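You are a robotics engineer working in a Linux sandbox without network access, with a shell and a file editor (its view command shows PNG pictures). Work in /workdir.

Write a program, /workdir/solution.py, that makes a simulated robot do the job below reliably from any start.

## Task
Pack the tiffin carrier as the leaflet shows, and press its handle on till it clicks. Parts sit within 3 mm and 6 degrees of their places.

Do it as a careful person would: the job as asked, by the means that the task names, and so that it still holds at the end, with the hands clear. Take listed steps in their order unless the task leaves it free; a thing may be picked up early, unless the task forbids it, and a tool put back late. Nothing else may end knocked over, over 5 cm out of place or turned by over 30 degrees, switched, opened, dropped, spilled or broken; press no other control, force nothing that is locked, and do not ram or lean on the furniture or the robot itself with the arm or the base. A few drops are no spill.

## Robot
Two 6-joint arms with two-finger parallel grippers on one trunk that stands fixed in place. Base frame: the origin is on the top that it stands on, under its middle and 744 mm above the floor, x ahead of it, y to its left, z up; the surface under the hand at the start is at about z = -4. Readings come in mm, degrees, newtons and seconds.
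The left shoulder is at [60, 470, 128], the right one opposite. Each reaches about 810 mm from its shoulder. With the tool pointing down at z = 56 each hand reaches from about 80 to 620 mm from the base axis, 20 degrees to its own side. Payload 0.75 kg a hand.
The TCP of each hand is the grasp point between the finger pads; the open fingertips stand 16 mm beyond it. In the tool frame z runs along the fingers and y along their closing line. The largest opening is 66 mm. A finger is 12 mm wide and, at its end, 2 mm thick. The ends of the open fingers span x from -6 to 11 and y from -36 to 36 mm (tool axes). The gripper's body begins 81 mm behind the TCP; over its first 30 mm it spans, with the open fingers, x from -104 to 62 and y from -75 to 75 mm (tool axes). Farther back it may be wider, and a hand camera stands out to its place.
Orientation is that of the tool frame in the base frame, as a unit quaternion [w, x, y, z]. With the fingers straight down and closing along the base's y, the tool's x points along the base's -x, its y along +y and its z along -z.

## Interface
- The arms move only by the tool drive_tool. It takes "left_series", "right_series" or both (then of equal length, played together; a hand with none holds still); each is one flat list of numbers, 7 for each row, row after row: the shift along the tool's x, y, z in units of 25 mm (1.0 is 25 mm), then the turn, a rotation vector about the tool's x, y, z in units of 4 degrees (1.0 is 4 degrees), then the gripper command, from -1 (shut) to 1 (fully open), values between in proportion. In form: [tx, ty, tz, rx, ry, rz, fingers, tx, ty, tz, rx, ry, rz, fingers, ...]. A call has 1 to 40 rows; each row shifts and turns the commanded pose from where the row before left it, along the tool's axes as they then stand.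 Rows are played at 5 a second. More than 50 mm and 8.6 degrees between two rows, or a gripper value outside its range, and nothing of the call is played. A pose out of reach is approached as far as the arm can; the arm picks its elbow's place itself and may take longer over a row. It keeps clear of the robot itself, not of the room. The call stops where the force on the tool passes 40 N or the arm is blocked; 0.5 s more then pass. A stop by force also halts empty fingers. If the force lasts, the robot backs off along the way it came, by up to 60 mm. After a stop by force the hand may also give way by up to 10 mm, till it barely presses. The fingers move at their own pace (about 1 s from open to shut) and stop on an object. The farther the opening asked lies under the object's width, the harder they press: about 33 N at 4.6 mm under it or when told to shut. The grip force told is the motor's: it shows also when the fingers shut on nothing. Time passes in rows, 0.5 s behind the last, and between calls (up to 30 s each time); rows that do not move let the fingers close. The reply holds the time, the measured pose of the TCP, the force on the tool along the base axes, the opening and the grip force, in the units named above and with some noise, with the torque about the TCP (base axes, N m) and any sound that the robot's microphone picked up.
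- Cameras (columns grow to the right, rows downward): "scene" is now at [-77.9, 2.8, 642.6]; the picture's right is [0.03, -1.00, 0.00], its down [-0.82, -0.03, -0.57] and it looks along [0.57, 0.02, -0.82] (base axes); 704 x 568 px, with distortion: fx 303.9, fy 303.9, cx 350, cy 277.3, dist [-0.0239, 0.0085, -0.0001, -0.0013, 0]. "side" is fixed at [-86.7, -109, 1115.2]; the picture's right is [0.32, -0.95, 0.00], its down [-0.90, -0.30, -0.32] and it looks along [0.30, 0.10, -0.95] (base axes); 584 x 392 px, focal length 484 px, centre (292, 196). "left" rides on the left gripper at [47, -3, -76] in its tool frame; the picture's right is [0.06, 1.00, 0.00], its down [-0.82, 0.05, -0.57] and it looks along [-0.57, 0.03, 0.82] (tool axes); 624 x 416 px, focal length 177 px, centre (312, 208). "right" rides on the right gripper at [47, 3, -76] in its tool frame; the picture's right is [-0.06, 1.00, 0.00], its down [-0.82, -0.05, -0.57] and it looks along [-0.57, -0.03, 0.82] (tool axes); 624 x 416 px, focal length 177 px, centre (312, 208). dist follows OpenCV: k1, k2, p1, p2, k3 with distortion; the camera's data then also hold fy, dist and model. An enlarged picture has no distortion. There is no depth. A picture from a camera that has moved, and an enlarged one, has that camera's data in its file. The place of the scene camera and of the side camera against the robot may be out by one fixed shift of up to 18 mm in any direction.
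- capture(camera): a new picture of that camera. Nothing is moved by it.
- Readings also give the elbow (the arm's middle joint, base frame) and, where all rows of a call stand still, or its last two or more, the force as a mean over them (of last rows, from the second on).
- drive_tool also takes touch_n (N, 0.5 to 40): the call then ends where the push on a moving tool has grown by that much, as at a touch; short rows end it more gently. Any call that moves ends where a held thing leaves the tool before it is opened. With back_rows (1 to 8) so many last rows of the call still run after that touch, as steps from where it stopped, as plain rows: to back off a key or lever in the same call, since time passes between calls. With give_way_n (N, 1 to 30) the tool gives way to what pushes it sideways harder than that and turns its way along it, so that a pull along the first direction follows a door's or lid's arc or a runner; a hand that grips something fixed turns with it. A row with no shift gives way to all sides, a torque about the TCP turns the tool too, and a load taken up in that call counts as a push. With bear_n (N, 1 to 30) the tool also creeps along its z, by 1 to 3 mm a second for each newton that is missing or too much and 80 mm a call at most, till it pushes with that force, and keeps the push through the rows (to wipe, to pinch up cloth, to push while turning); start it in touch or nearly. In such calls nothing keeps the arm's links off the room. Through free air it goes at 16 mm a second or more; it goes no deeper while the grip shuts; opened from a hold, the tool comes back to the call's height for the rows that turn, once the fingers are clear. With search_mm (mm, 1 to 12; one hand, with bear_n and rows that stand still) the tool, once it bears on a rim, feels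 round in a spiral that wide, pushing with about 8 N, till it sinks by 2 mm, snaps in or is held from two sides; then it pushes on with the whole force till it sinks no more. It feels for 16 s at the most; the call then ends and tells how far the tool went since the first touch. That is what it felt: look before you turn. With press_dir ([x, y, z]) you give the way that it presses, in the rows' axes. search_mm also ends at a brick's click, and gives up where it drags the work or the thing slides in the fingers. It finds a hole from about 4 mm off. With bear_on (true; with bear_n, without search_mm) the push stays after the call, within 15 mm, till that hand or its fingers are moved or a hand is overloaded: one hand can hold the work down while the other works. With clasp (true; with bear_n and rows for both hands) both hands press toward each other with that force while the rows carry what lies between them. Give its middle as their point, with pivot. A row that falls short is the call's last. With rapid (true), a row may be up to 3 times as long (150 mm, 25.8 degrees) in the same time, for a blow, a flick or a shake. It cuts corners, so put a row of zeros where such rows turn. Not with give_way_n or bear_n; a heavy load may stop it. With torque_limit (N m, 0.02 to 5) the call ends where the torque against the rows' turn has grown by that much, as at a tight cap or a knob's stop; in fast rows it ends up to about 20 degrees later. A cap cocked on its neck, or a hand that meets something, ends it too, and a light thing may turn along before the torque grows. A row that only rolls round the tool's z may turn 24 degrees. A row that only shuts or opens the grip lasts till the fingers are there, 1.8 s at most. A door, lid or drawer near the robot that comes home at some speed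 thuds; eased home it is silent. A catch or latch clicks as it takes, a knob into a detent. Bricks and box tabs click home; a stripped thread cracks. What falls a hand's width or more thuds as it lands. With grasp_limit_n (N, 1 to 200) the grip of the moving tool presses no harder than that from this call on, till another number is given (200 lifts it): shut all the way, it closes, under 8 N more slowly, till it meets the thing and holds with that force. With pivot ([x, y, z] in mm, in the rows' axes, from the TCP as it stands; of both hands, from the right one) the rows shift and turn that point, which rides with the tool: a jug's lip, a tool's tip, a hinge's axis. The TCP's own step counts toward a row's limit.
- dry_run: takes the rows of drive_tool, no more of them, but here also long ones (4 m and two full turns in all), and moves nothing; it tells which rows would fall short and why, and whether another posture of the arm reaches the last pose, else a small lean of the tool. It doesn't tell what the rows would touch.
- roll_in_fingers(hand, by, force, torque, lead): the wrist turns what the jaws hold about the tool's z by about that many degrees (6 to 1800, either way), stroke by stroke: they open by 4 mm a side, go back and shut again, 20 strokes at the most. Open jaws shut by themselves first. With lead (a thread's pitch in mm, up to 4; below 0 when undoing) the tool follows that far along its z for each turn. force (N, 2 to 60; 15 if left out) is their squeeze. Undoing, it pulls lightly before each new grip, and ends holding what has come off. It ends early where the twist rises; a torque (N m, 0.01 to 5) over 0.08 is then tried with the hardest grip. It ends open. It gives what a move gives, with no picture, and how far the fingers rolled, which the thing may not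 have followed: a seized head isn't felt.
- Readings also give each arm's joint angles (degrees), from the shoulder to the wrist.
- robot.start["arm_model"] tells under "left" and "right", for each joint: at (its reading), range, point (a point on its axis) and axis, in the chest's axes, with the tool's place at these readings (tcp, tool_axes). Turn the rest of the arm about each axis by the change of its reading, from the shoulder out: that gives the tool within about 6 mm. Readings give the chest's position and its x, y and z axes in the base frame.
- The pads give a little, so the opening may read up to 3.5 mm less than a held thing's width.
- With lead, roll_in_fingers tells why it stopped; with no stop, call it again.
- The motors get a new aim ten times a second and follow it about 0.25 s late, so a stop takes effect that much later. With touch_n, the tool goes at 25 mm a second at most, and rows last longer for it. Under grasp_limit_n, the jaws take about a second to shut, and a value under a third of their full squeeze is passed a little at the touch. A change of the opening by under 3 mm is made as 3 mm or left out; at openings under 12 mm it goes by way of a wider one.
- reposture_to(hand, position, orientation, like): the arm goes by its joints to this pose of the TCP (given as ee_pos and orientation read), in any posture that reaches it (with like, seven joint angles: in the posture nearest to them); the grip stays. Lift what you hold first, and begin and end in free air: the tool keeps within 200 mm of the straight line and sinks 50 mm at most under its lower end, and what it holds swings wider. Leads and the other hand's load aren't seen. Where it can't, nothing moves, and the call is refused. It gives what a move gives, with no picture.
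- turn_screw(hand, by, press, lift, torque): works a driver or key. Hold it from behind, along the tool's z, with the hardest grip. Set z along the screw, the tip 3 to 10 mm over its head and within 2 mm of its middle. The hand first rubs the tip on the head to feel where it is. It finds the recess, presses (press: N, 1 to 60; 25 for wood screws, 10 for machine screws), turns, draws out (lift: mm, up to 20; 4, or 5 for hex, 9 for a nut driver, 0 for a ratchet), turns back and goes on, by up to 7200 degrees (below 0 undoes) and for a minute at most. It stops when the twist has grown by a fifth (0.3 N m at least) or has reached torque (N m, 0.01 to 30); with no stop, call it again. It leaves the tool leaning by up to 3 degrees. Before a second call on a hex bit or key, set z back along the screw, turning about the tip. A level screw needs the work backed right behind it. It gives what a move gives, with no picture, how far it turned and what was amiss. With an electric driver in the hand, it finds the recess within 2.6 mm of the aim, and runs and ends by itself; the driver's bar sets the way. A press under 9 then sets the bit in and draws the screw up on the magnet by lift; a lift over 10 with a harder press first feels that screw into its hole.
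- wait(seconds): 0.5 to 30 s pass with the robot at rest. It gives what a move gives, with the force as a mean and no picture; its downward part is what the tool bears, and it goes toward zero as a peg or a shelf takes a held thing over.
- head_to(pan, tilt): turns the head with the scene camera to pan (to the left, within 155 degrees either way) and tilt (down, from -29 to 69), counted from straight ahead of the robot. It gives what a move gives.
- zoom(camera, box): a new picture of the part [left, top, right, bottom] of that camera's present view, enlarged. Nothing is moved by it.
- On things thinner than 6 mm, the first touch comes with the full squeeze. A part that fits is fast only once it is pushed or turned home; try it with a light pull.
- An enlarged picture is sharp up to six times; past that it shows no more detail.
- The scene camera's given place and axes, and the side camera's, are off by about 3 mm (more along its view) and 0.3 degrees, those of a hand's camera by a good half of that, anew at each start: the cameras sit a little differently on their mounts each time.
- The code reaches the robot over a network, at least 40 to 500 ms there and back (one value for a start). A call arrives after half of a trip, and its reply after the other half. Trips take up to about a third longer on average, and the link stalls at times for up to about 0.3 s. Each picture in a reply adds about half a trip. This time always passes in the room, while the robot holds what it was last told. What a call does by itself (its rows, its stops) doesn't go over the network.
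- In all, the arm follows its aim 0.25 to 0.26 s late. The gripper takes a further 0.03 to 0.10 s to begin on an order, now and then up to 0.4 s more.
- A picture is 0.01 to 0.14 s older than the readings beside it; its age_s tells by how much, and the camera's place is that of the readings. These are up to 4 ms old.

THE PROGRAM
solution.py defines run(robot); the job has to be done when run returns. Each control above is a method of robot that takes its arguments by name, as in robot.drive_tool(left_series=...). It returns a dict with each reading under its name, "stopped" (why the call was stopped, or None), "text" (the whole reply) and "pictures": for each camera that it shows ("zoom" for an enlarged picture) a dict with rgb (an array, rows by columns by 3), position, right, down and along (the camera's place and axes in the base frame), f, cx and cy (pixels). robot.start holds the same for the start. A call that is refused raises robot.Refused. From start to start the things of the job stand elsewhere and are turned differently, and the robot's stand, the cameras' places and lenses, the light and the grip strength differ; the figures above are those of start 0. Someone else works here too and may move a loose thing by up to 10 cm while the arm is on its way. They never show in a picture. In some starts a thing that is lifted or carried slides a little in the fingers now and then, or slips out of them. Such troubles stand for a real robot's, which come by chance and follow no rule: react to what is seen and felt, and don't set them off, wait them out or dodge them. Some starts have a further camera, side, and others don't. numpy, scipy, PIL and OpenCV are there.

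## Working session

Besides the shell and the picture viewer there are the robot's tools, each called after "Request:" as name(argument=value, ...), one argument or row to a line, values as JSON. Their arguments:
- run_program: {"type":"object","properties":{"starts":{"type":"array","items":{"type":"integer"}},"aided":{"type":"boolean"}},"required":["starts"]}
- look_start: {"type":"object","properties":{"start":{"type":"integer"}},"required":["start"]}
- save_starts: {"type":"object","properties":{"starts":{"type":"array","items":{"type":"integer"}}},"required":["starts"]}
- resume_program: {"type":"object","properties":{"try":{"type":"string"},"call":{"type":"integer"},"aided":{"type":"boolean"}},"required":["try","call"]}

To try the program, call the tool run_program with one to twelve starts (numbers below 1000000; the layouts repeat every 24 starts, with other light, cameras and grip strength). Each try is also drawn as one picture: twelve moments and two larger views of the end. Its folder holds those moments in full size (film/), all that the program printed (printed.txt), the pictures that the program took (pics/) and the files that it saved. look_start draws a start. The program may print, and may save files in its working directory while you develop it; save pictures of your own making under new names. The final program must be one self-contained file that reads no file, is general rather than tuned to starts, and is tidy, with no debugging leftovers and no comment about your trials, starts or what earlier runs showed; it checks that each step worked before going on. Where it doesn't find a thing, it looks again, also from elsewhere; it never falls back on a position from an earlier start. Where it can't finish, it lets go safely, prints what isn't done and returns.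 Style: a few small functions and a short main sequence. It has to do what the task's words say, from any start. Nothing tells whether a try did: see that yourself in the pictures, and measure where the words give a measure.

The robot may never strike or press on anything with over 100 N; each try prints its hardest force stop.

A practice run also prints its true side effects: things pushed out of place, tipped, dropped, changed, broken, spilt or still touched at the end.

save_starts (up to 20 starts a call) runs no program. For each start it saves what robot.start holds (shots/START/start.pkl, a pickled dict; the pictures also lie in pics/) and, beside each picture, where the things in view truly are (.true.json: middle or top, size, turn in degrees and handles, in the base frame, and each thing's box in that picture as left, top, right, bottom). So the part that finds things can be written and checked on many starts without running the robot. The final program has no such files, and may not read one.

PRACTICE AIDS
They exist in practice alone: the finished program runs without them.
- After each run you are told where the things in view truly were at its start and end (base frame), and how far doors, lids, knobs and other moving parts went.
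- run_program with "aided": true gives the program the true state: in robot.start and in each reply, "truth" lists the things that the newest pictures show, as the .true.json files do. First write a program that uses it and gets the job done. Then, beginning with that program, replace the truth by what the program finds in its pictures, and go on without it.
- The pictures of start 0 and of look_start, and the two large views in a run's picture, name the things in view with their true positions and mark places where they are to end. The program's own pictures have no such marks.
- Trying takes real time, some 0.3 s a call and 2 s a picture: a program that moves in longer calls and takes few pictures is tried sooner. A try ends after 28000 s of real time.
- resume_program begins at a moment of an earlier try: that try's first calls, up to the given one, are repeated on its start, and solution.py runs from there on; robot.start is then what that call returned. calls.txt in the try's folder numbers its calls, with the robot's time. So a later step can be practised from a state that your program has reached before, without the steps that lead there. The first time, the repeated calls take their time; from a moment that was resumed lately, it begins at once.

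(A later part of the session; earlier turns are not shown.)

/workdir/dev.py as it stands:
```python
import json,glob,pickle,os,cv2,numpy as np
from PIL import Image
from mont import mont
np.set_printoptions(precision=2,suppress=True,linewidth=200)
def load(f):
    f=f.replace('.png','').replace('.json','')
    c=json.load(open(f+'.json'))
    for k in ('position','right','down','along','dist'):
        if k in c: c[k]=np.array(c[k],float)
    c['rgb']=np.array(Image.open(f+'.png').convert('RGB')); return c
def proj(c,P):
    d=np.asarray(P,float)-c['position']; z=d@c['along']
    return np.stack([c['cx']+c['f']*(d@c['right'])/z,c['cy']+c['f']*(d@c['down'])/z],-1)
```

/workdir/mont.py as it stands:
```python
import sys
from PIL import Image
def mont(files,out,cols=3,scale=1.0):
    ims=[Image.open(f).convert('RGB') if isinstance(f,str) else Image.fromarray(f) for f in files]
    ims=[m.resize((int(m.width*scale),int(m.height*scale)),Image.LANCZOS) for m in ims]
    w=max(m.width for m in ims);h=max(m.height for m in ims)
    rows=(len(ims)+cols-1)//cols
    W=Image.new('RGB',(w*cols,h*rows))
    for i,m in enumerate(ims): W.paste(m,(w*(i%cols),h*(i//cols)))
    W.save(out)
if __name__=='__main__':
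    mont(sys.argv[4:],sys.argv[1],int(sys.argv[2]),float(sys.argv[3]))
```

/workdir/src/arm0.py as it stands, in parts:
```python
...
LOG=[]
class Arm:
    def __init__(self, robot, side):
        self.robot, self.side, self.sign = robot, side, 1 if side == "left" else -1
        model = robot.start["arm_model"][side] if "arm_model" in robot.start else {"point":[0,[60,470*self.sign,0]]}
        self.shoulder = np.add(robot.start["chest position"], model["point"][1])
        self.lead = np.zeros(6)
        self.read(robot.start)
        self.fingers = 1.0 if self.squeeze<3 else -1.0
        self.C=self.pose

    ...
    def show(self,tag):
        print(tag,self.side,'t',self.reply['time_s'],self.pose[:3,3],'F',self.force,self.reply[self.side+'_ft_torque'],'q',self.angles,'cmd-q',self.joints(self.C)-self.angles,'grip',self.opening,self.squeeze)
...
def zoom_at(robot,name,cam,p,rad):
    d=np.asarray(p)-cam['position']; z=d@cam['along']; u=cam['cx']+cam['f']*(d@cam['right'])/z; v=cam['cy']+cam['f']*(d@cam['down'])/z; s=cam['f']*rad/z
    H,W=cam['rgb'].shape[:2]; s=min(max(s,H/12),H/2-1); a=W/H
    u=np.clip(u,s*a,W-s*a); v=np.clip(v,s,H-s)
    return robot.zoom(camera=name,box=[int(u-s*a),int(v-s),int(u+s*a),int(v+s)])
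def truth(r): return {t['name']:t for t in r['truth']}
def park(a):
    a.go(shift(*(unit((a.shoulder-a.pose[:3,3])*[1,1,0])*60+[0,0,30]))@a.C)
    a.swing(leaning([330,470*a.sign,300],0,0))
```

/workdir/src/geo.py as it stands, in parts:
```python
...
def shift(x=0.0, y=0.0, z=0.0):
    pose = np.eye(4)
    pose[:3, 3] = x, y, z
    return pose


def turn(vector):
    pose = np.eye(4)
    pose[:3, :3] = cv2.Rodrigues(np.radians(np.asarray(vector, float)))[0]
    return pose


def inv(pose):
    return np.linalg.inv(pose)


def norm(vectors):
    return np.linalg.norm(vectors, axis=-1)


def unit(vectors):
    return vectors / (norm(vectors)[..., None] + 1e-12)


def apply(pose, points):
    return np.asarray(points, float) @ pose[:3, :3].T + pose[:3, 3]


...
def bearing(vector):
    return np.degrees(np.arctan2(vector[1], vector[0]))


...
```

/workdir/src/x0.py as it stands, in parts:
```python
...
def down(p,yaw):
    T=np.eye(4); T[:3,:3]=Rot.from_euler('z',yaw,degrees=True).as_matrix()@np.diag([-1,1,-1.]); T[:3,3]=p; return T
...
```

View /workdir/pics/m.png

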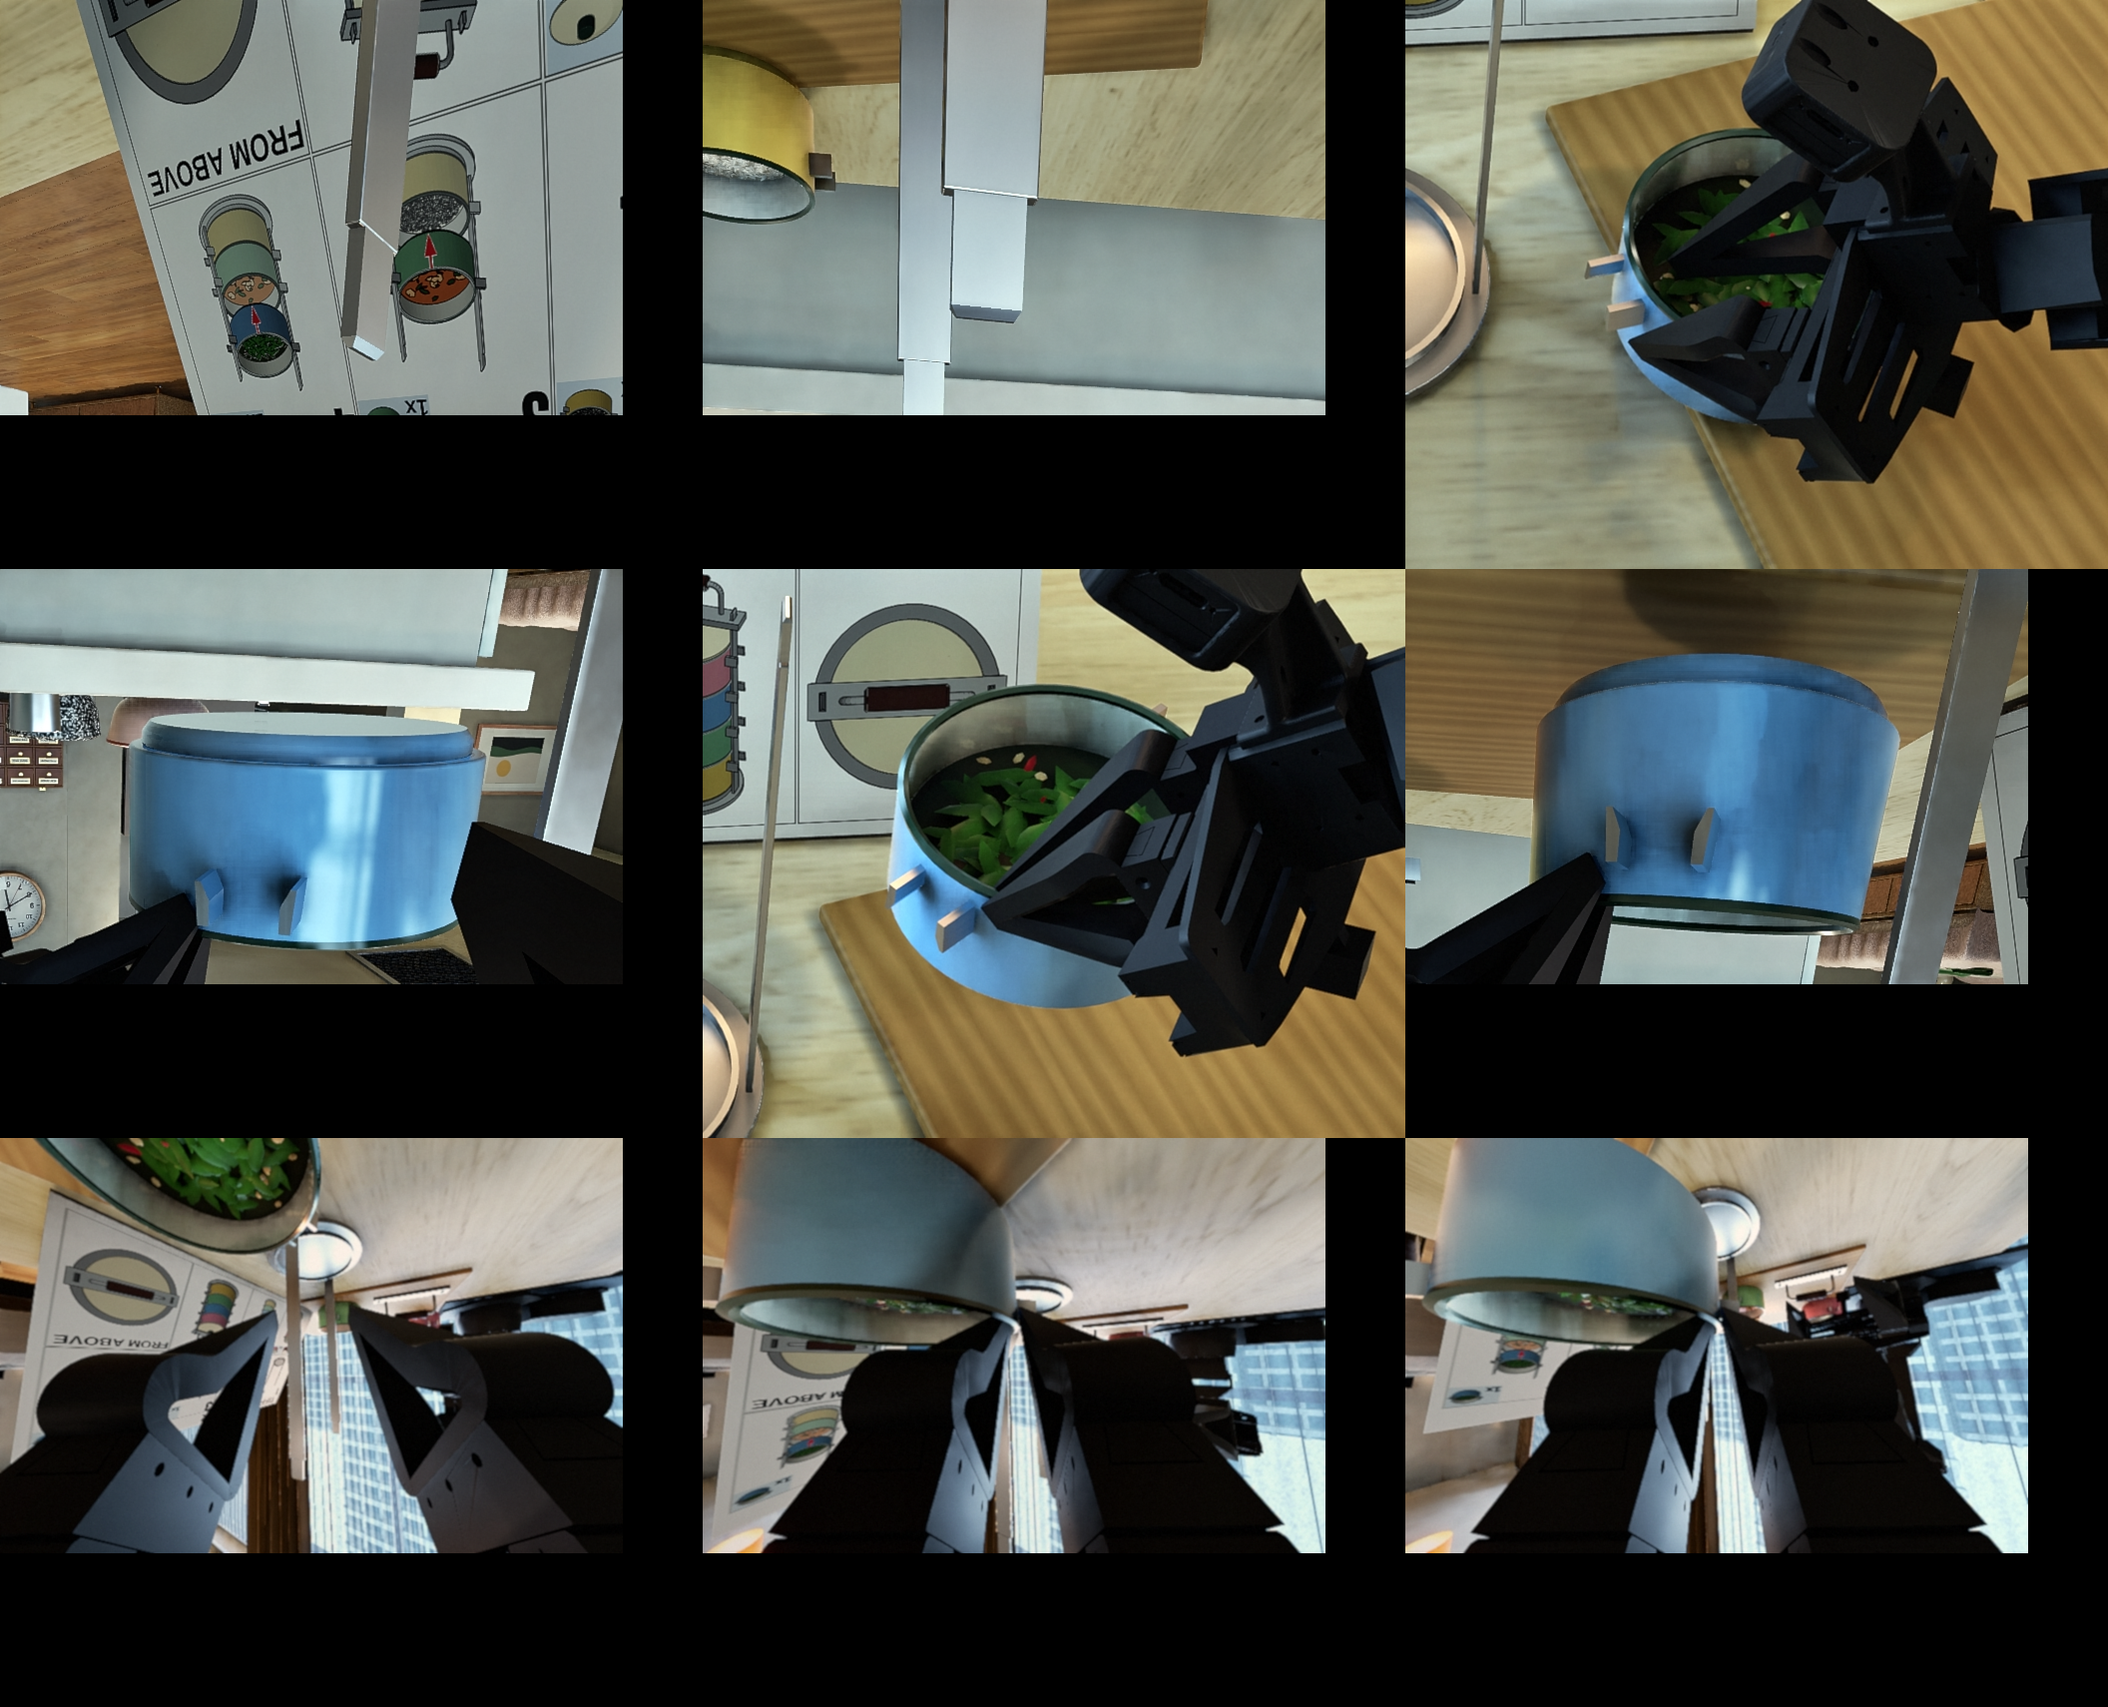

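```bash
cd /workdir
cat > src/vis.py <<'E'
from geo import *


# ---------------------------------------------------------------- shapes: their edges and what they hide

def circle(radius, z, count):
    """Points round the z axis, and the tangents there."""
    angle = (np.arange(count) + 0.5) * 2 * np.pi / count
    out = np.stack([np.cos(angle), np.sin(angle), 0 * angle], 1)
    return radius * out + z * Z, np.cross(Z, out)


def segment(a, b, count):
    part = (np.arange(count)[:, None] + 0.7) / (count + 0.4)
    return a + part * (b - a), np.tile(unit(b - a), (count, 1))


def edge(points, tangents, aside=0.0, shade=0.0):
    """Rows of point, tangent, mm to one side in the picture, and the side that is lighter (0: either)."""
    return np.c_[points, tangents, np.full(len(points), aside), np.full(len(points), shade)]


class Block:
    def __init__(self, x, y, z, pose=np.eye(4), pitch=3.0):
        self.low, self.high = np.sort([x, y, z]).T.astype(float)
        self.pose, self.pitch = pose, pitch

    def edges(self, eye):
        size, found = self.high - self.low, []
        for k in range(3):
            along, u, v = np.roll(np.diag(size), -k, 0)
            count = max(1, round(size[k] / self.pitch))
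            found += [edge(*segment(a, a + along, count)) for a in self.low + np.array([0 * u, u, v, u + v])]
        return np.vstack(found)

    def span(self, points, rays):
        """From where to where each ray runs inside the shape."""
        ends = np.sort([(self.low + 0.1 - points) / rays, (self.high - 0.1 - points) / rays], 0)
        return ends[0].max(1), ends[1].min(1)

    def distance(self, points):
        return norm(np.maximum(0, np.maximum(self.low - points, points - self.high)))


class Drum:
    def __init__(self, radius, z, pose=np.eye(4), rims=(0, 1), count=60):
        self.radius, self.z, self.pose, self.rims, self.count = radius, z, pose, rims, count

    def edges(self, eye):
        found = [edge(*circle(self.radius, self.z[k], self.count)) for k in self.rims]
        spread = np.degrees(np.arccos(min(1, self.radius / norm(eye[:2]))))
        for angle in (-spread, spread):
            foot = apply(turn((bearing(eye) + angle) * Z), self.radius * X)
            found.append(edge(*segment(foot + self.z[0] * Z, foot + self.z[1] * Z, int(np.ptp(self.z) / 3))))
        return np.vstack(found)

    def span(self, points, rays):
        flat = np.sum(rays[:, :2] ** 2, 1)
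        middle = -np.sum(points[:, :2] * rays[:, :2], 1) / flat
        half = np.sqrt(np.maximum(0, middle**2 - (norm(points[:, :2]) ** 2 - (self.radius - 0.1) ** 2) / flat))
        ends = np.sort([(z - points[:, 2]) / rays[:, 2] for z in (self.z[0] + 0.1, self.z[1] - 0.1)], 0)
        return np.maximum(middle - half, ends[0]), np.minimum(middle + half, ends[1])

    def distance(self, points):
        above = np.maximum(self.z[0] - points[:, 2], points[:, 2] - self.z[1])
        return np.hypot(np.maximum(0, norm(points[:, :2]) - self.radius), np.maximum(0, above))


class Bead(Drum):
    """The dark rolled rim of a pot."""

    def __init__(self, radius, z, half):
        super().__init__(radius - half, (z - half, z))
        self.middle, self.half = circle(radius, z, 120), half

    def edges(self, eye):
        return np.vstack([edge(*self.middle, side * self.half, side) for side in (-1, 1)])


def hidden(points, eye, bodies):
    """Which points the bodies, each a (shapes, pose), hide from the eye."""
    covered = np.zeros(len(points), bool)
    for shapes, pose in bodies:
        for shape in shapes:
            back = inv(pose @ shape.pose)
            local = apply(back, points)
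            enter, leave = shape.span(local, apply(back, eye) - local + 1e-9)
            covered |= np.maximum(enter, 0) < np.minimum(leave, 1)
    return covered


# ---------------------------------------------------------------- pictures, and fitting shapes to them

class View:
    """A picture with its camera; mend carries the camera's reported place to its true one."""

    def __init__(self, picture, mend=np.eye(4)):
        pose = shift(*picture["position"])
        axes = np.column_stack([picture[name] for name in ("right", "down", "along")])
        pose[:3, :3] = Rotation.from_matrix(axes).as_matrix()
        self.pose, self.f = mend @ pose, picture["f"]
        self.centre = np.array([picture["cx"], picture["cy"]]) - 0.5
        self.rgb = cv2.GaussianBlur(np.asarray(picture["rgb"], np.float32), (0, 0), 0.7)
        self.size = np.array(self.rgb.shape[1::-1])

    @property
    def eye(self):
        return self.pose[:3, 3]

    def scale(self, points):
        """Pixels to a millimetre at these points."""
        return self.f / np.maximum(1, (points - self.eye) @ self.pose[:3, 2])

    def pixels(self, points):
        return self.centre + (points - self.eye) @ self.pose[:3, :2] * self.scale(points)[..., None]

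    def inside(self, pixels, margin=3):
        return np.all((pixels > margin) & (pixels < self.size - 1 - margin), -1)

    def sample(self, pixels, image=None):
        image = self.rgb if image is None else image
        return cv2.remap(image, pixels.astype(np.float32), None, cv2.INTER_LINEAR, borderMode=cv2.BORDER_REPLICATE)


class Outline:
    """The edges of a body that one view should show, and the picture's edges within reach (mm) of each."""

    def __init__(self, view, shapes, pose, others, reach):
        rows = []
        for shape in shapes:
            found = shape.edges(apply(inv(pose @ shape.pose), view.eye))
            rows.append(np.c_[apply(shape.pose, found[:, :3]), found[:, 3:6] @ shape.pose[:3, :3].T, found[:, 6:]])
        owner = np.repeat(np.arange(len(rows)), [len(found) for found in rows])
        rows = np.vstack(rows)
        points = apply(pose, rows[:, :3])
        self.seen = seen = view.inside(view.pixels(points)) & ~hidden(points, view.eye, [(shapes, pose), *others])
        rows, points = rows[seen], points[seen]
        self.view, self.local, self.owner, self.scale = view, rows[:, :3], owner[seen], view.scale(points)
        self.origin = view.pixels(points)
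        along = unit(view.pixels(points + 0.1 * rows[:, 3:6] @ pose[:3, :3].T) - self.origin)
        self.normal = along[:, ::-1] * [1, -1]
        self.aside = rows[:, 6] * self.scale
        if len(rows):
            self.scan(along, rows[:, 7], int(reach * np.median(self.scale)) + 4)

    def scan(self, along, shade, reach):
        steps = np.arange(-reach - 2, reach + 3)
        across = self.origin[:, None] + (self.aside[:, None] + steps)[..., None] * self.normal[:, None]
        strips = np.array([self.view.sample(across + k * along[:, None]) for k in (-3, -1.5, 0, 1.5, 3)])
        profile = strips.mean(0)
        slope = (profile[:, 2:] - profile[:, :-2]) / 2
        size = norm(slope) * (shade[:, None] * slope.sum(2) >= 0)
        before, here, after = size[:, :-2], size[:, 1:-1], size[:, 2:]
        clean = np.maximum(0, here - norm(strips[4] - strips[0])[:, 2:-2] / 4)
        self.weight = (here > before) * (here >= after) * clean**2 / (clean**2 + 36)
        self.offset = steps[2:-2] + np.clip((after - before) / (4 * here - 2 * before - 2 * after + 1e-6), -1, 1)

    def moved(self, pose):
        return np.sum((self.view.pixels(apply(pose, self.local)) - self.origin) * self.normal, 1)

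    def pull(self, pose, blur):
        """For each edge point, the pixels to the picture's edge nearby, and how surely there is one."""
        gap = self.offset - self.moved(pose)[:, None]
        weight = self.weight * np.exp(-0.5 * (gap / np.maximum(0.9, blur * self.scale)[:, None]) ** 2)
        total = weight.sum(1)
        return (weight * gap).sum(1) / (total + 1e-9), np.minimum(1, total)


def nudge(twist):
    return shift(*twist[:3]) @ turn(twist[3:])


class Fit:
    """A body's pose, fitted to the views from a guess that is good to about slack (3 mm, 3 degrees)."""

    def __init__(self, shapes, guess, views, slack, others=(), reach=4.0, start=np.zeros(6)):
        twist, stiffness = np.array(start, float), np.diag(1 / np.square(slack, dtype=float))
        for blur in np.geomspace(reach / 2, 0.25, max(2, round(2 * np.log(2 * reach)))):
            self.outlines = [Outline(view, shapes, guess @ nudge(twist), others, 3 * blur) for view in views]
            self.outlines = [outline for outline in self.outlines if len(outline.local)]
            probes = [guess @ nudge(twist + step) for step in 0.01 * np.eye(6)]
            slopes = [np.stack([o.moved(probe) for probe in probes], 1) / 0.01 for o in self.outlines]
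            for _ in range(4):
                matrix, vector = stiffness.copy(), -stiffness @ twist
                for outline, slope in zip(self.outlines, slopes):
                    gap, outline.sure = outline.pull(guess @ nudge(twist), blur)
                    weighted = slope.T * outline.sure / (4 + (2 * blur * outline.scale) ** 2)
                    matrix, vector = matrix + weighted @ slope, vector + weighted @ gap
                twist += np.linalg.solve(matrix, vector)
        self.twist, self.pose = twist, guess @ nudge(twist)
        self.doubt = np.sqrt(np.diag(inv(matrix)))

    def support(self, owners=None):
        """The share of the expected edges (of these shapes) that the pictures show."""
        sure = [o.sure if owners is None else o.sure[np.isin(o.owner, owners)] for o in self.outlines]
        return sum(part.sum() for part in sure) / (sum(len(part) for part in sure) + 5)
E
cat >> dev.py <<'E'
import sys; sys.path.insert(0,'/workdir/src')
def overlay(fit,k=0,up=2,crop=True,bright=1.0):
    o=fit.outlines[k]; v=o.view
    from geo import apply
    px=v.pixels(apply(fit.pose,o.local))+o.aside[:,None]*o.normal
    im=cv2.resize((255*(np.clip(v.rgb,0,255)/255)**bright).astype(np.uint8),None,fx=up,fy=up,interpolation=cv2.INTER_CUBIC)
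    for p,s in zip(px,o.sure):
        q=((p+0.5)*up-0.5)*16
        cv2.circle(im,(int(q[0]),int(q[1])),18,(0,255,0) if s>0.4 else (255,0,0),-1,cv2.LINE_AA,4)
    if crop:
        a=np.maximum(0,px.min(0)*up-25).astype(int); b=(px.max(0)*up+25).astype(int); im=im[a[1]:b[1],a[0]:b[0]]
    return np.ascontiguousarray(im)
def tile(ims,out,cols,h=500):
    ims=[cv2.resize(m,None,fx=min(h/m.shape[0],1.25*h/m.shape[1]),fy=min(h/m.shape[0],1.25*h/m.shape[1]),interpolation=cv2.INTER_AREA) for m in ims]
    mont(ims,out,cols)
E
cat > t1.py <<'E'
from dev import *
from vis import *
def pot(p):
    R,r,W,zb,yi,yo,z0,z1,x1=p
    return [Bead(R,-r,r),Drum(W,(zb,-r),rims=(0,))]+[Block((sx*54.6,sx*x1),(sy*yi,sy*yo),(z0,z1),pitch=2.6) for sx in(-1,1) for sy in(-1,1)]
p0=[54.3,1.7,55,-51,8,10.4,-18,-7,68]
if __name__=='__main__':
  ims=[]
  for n,(x,y,yaw) in zip((8,9,10,11),((414,226,-95),(226,434,65),(357,-154,-74),(272,-433,4))):
    v=View(load(f'runs/003_start1/pics/{n:03d}_zoom'))
    g=shift(x,y,60)@turn(yaw*Z)
    fs=[Fit(pot(p0),g,[v],[10,10,10,2,2,3],reach=6,start=[a,b,0,0,0,0]) for a in(-12,0,12) for b in(-12,0,12)]
    f=max(fs,key=lambda f:f.support()); print(f.pose[:3,3]-g[:3,3],f.twist[3:],f.support(),f.doubt); ims.append(overlay(f))
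  tile(ims,'pics/m.png',2,750)
E
time python3 t1.py
```

```text
[ 14.8    3.99 -14.11] [-0.2  -0.42 -0.29] 0.4408438147110391 [0.42 0.73 0.95 0.19 0.21 0.27]
[ 11.58   5.84 -13.  ] [-0.17  0.62  1.6 ] 0.46514553831866884 [0.75 0.17 0.87 0.19 0.17 0.19]
[11.12 -1.94 -8.95] [-0.15 -0.07 -0.26] 0.3743846933518857 [0.39 0.54 0.88 0.23 0.24 0.26]
[ 9.39 -4.04 -5.24] [-0.47  0.81 -0.11] 0.37779093885534104 [0.48 0.69 0.92 0.19 0.2  0.27]
real	0m3.302s
user	0m3.125s
sys	0m0.204s
```

View /workdir/pics/m.png

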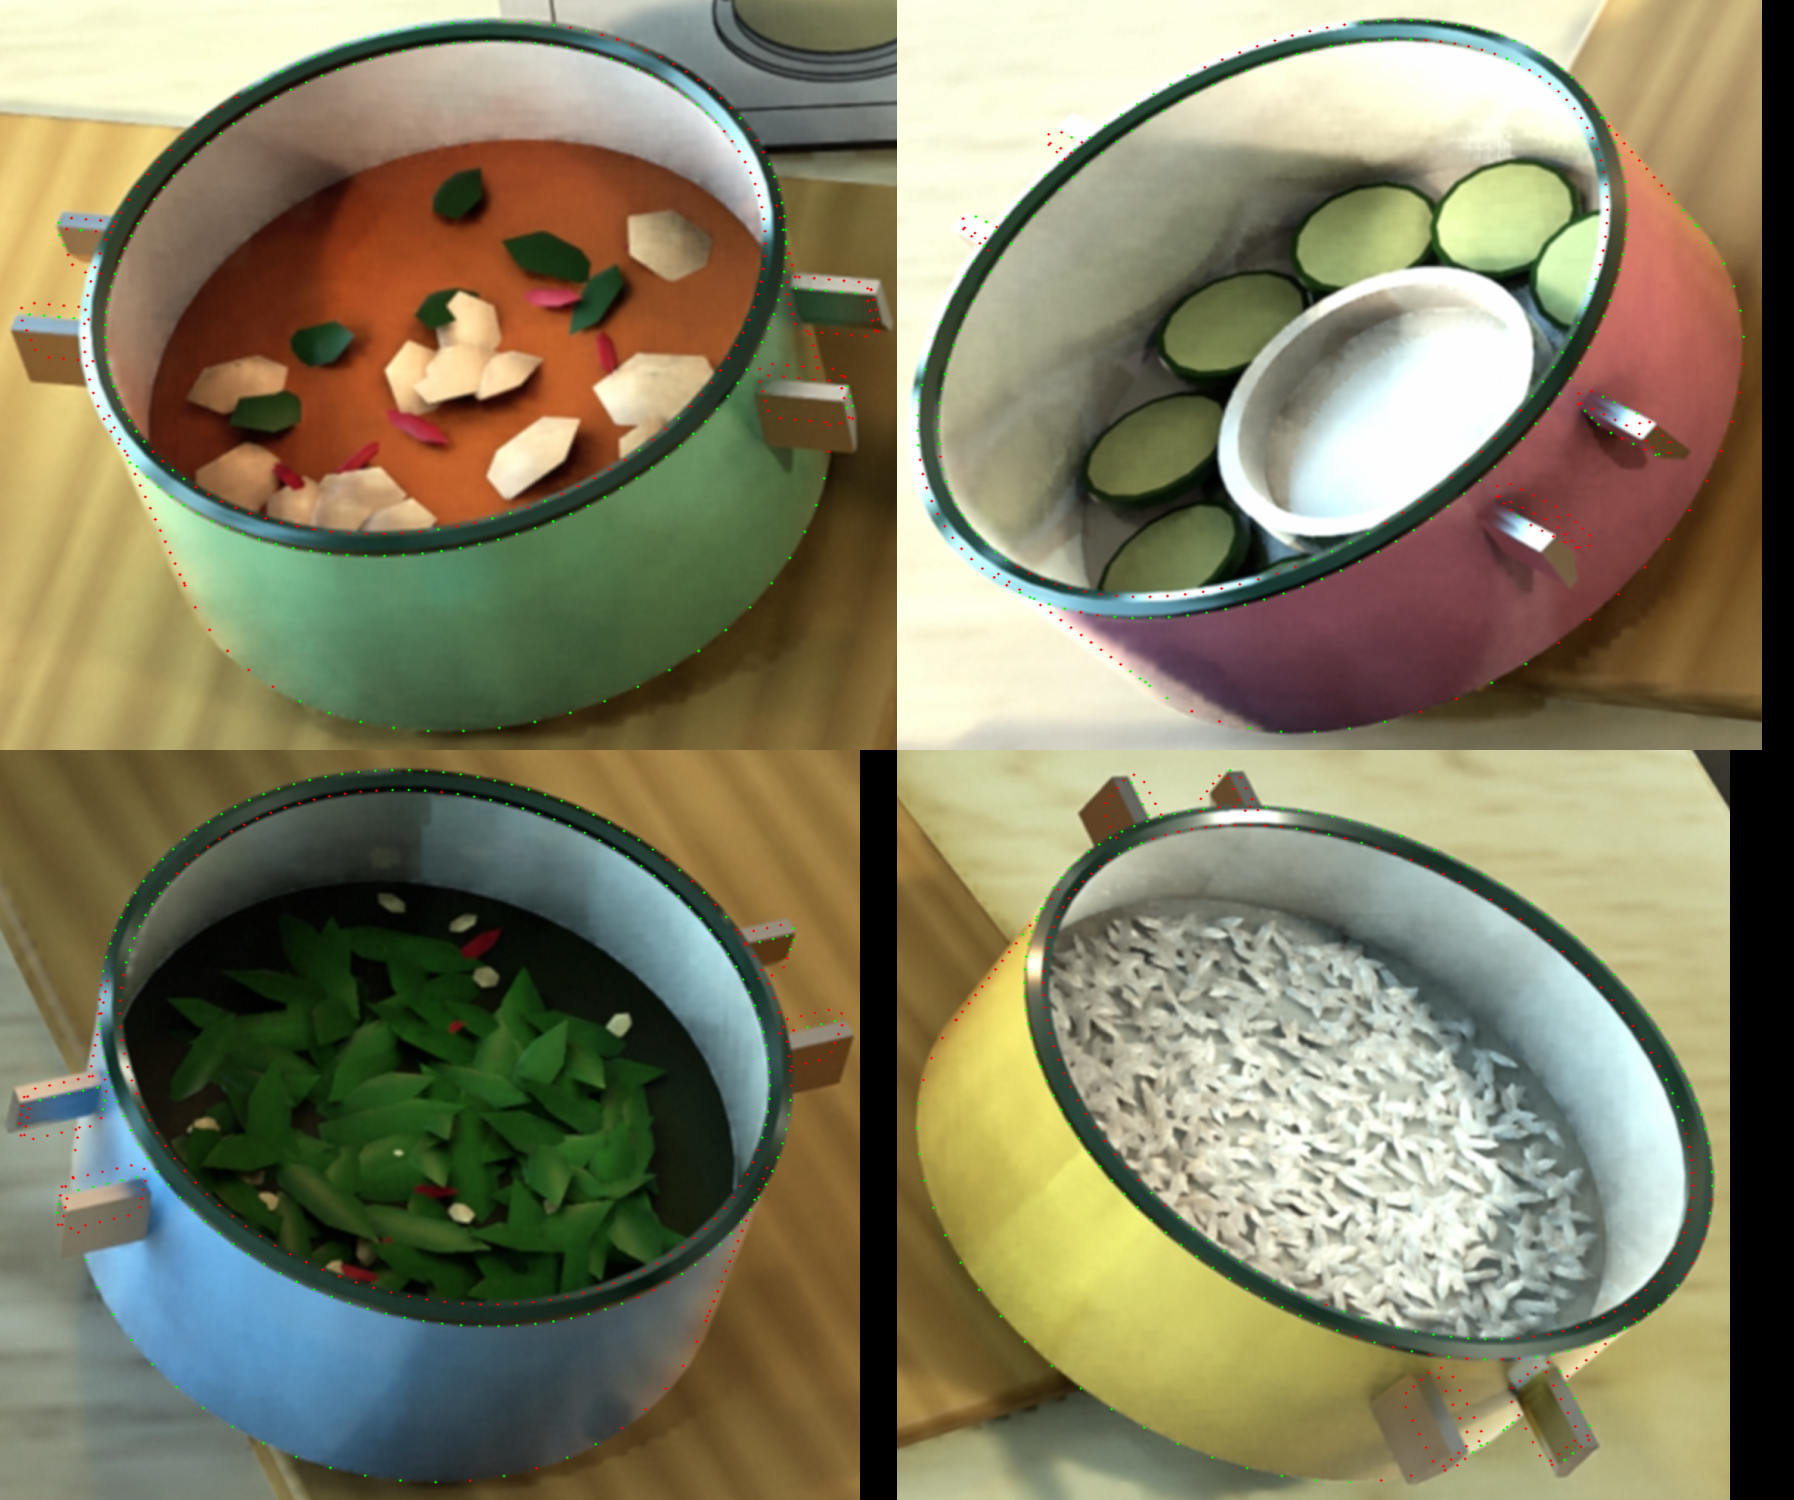

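```bash
cd /workdir; cat > solution.py <<'E'
import sys,pickle,json; sys.path.insert(0,'/workdir/src')
from arm0 import *
def run(robot):
    R,L=Arm(robot,'right'),Arm(robot,'left'); park(R); park(L)
    robot.head_to(pan=0,tilt=55)
    r=robot.capture(camera='scene'); sc=r['pictures']['scene']; T=truth(r); json.dump(r['truth'],open('truth.json','w'))
    for box in ([0,120,410,450],[294,120,704,450]): robot.zoom(camera='scene',box=box)
    for n,rad in (('tiffin frame',175),('yellow tiffin pot',100),('green tiffin pot',90),('blue tiffin pot',90),('pink tiffin pot',100),('chilli sauce cup',60),('tiffin lid',80),('carrying handle',95)):
        zoom_at(robot,'scene',sc,T[n]['centre'],rad)
    f=np.array(T['tiffin frame']['centre'])
    zoom_at(robot,'scene',sc,f+[0,0,110],70); zoom_at(robot,'scene',sc,f-[0,0,110],80)
    zoom_at(robot,'scene',sc,f+[220,0,10],230)
    pickle.dump(LOG,open('log.pkl','wb'))
E
```

```text
(no output)
```

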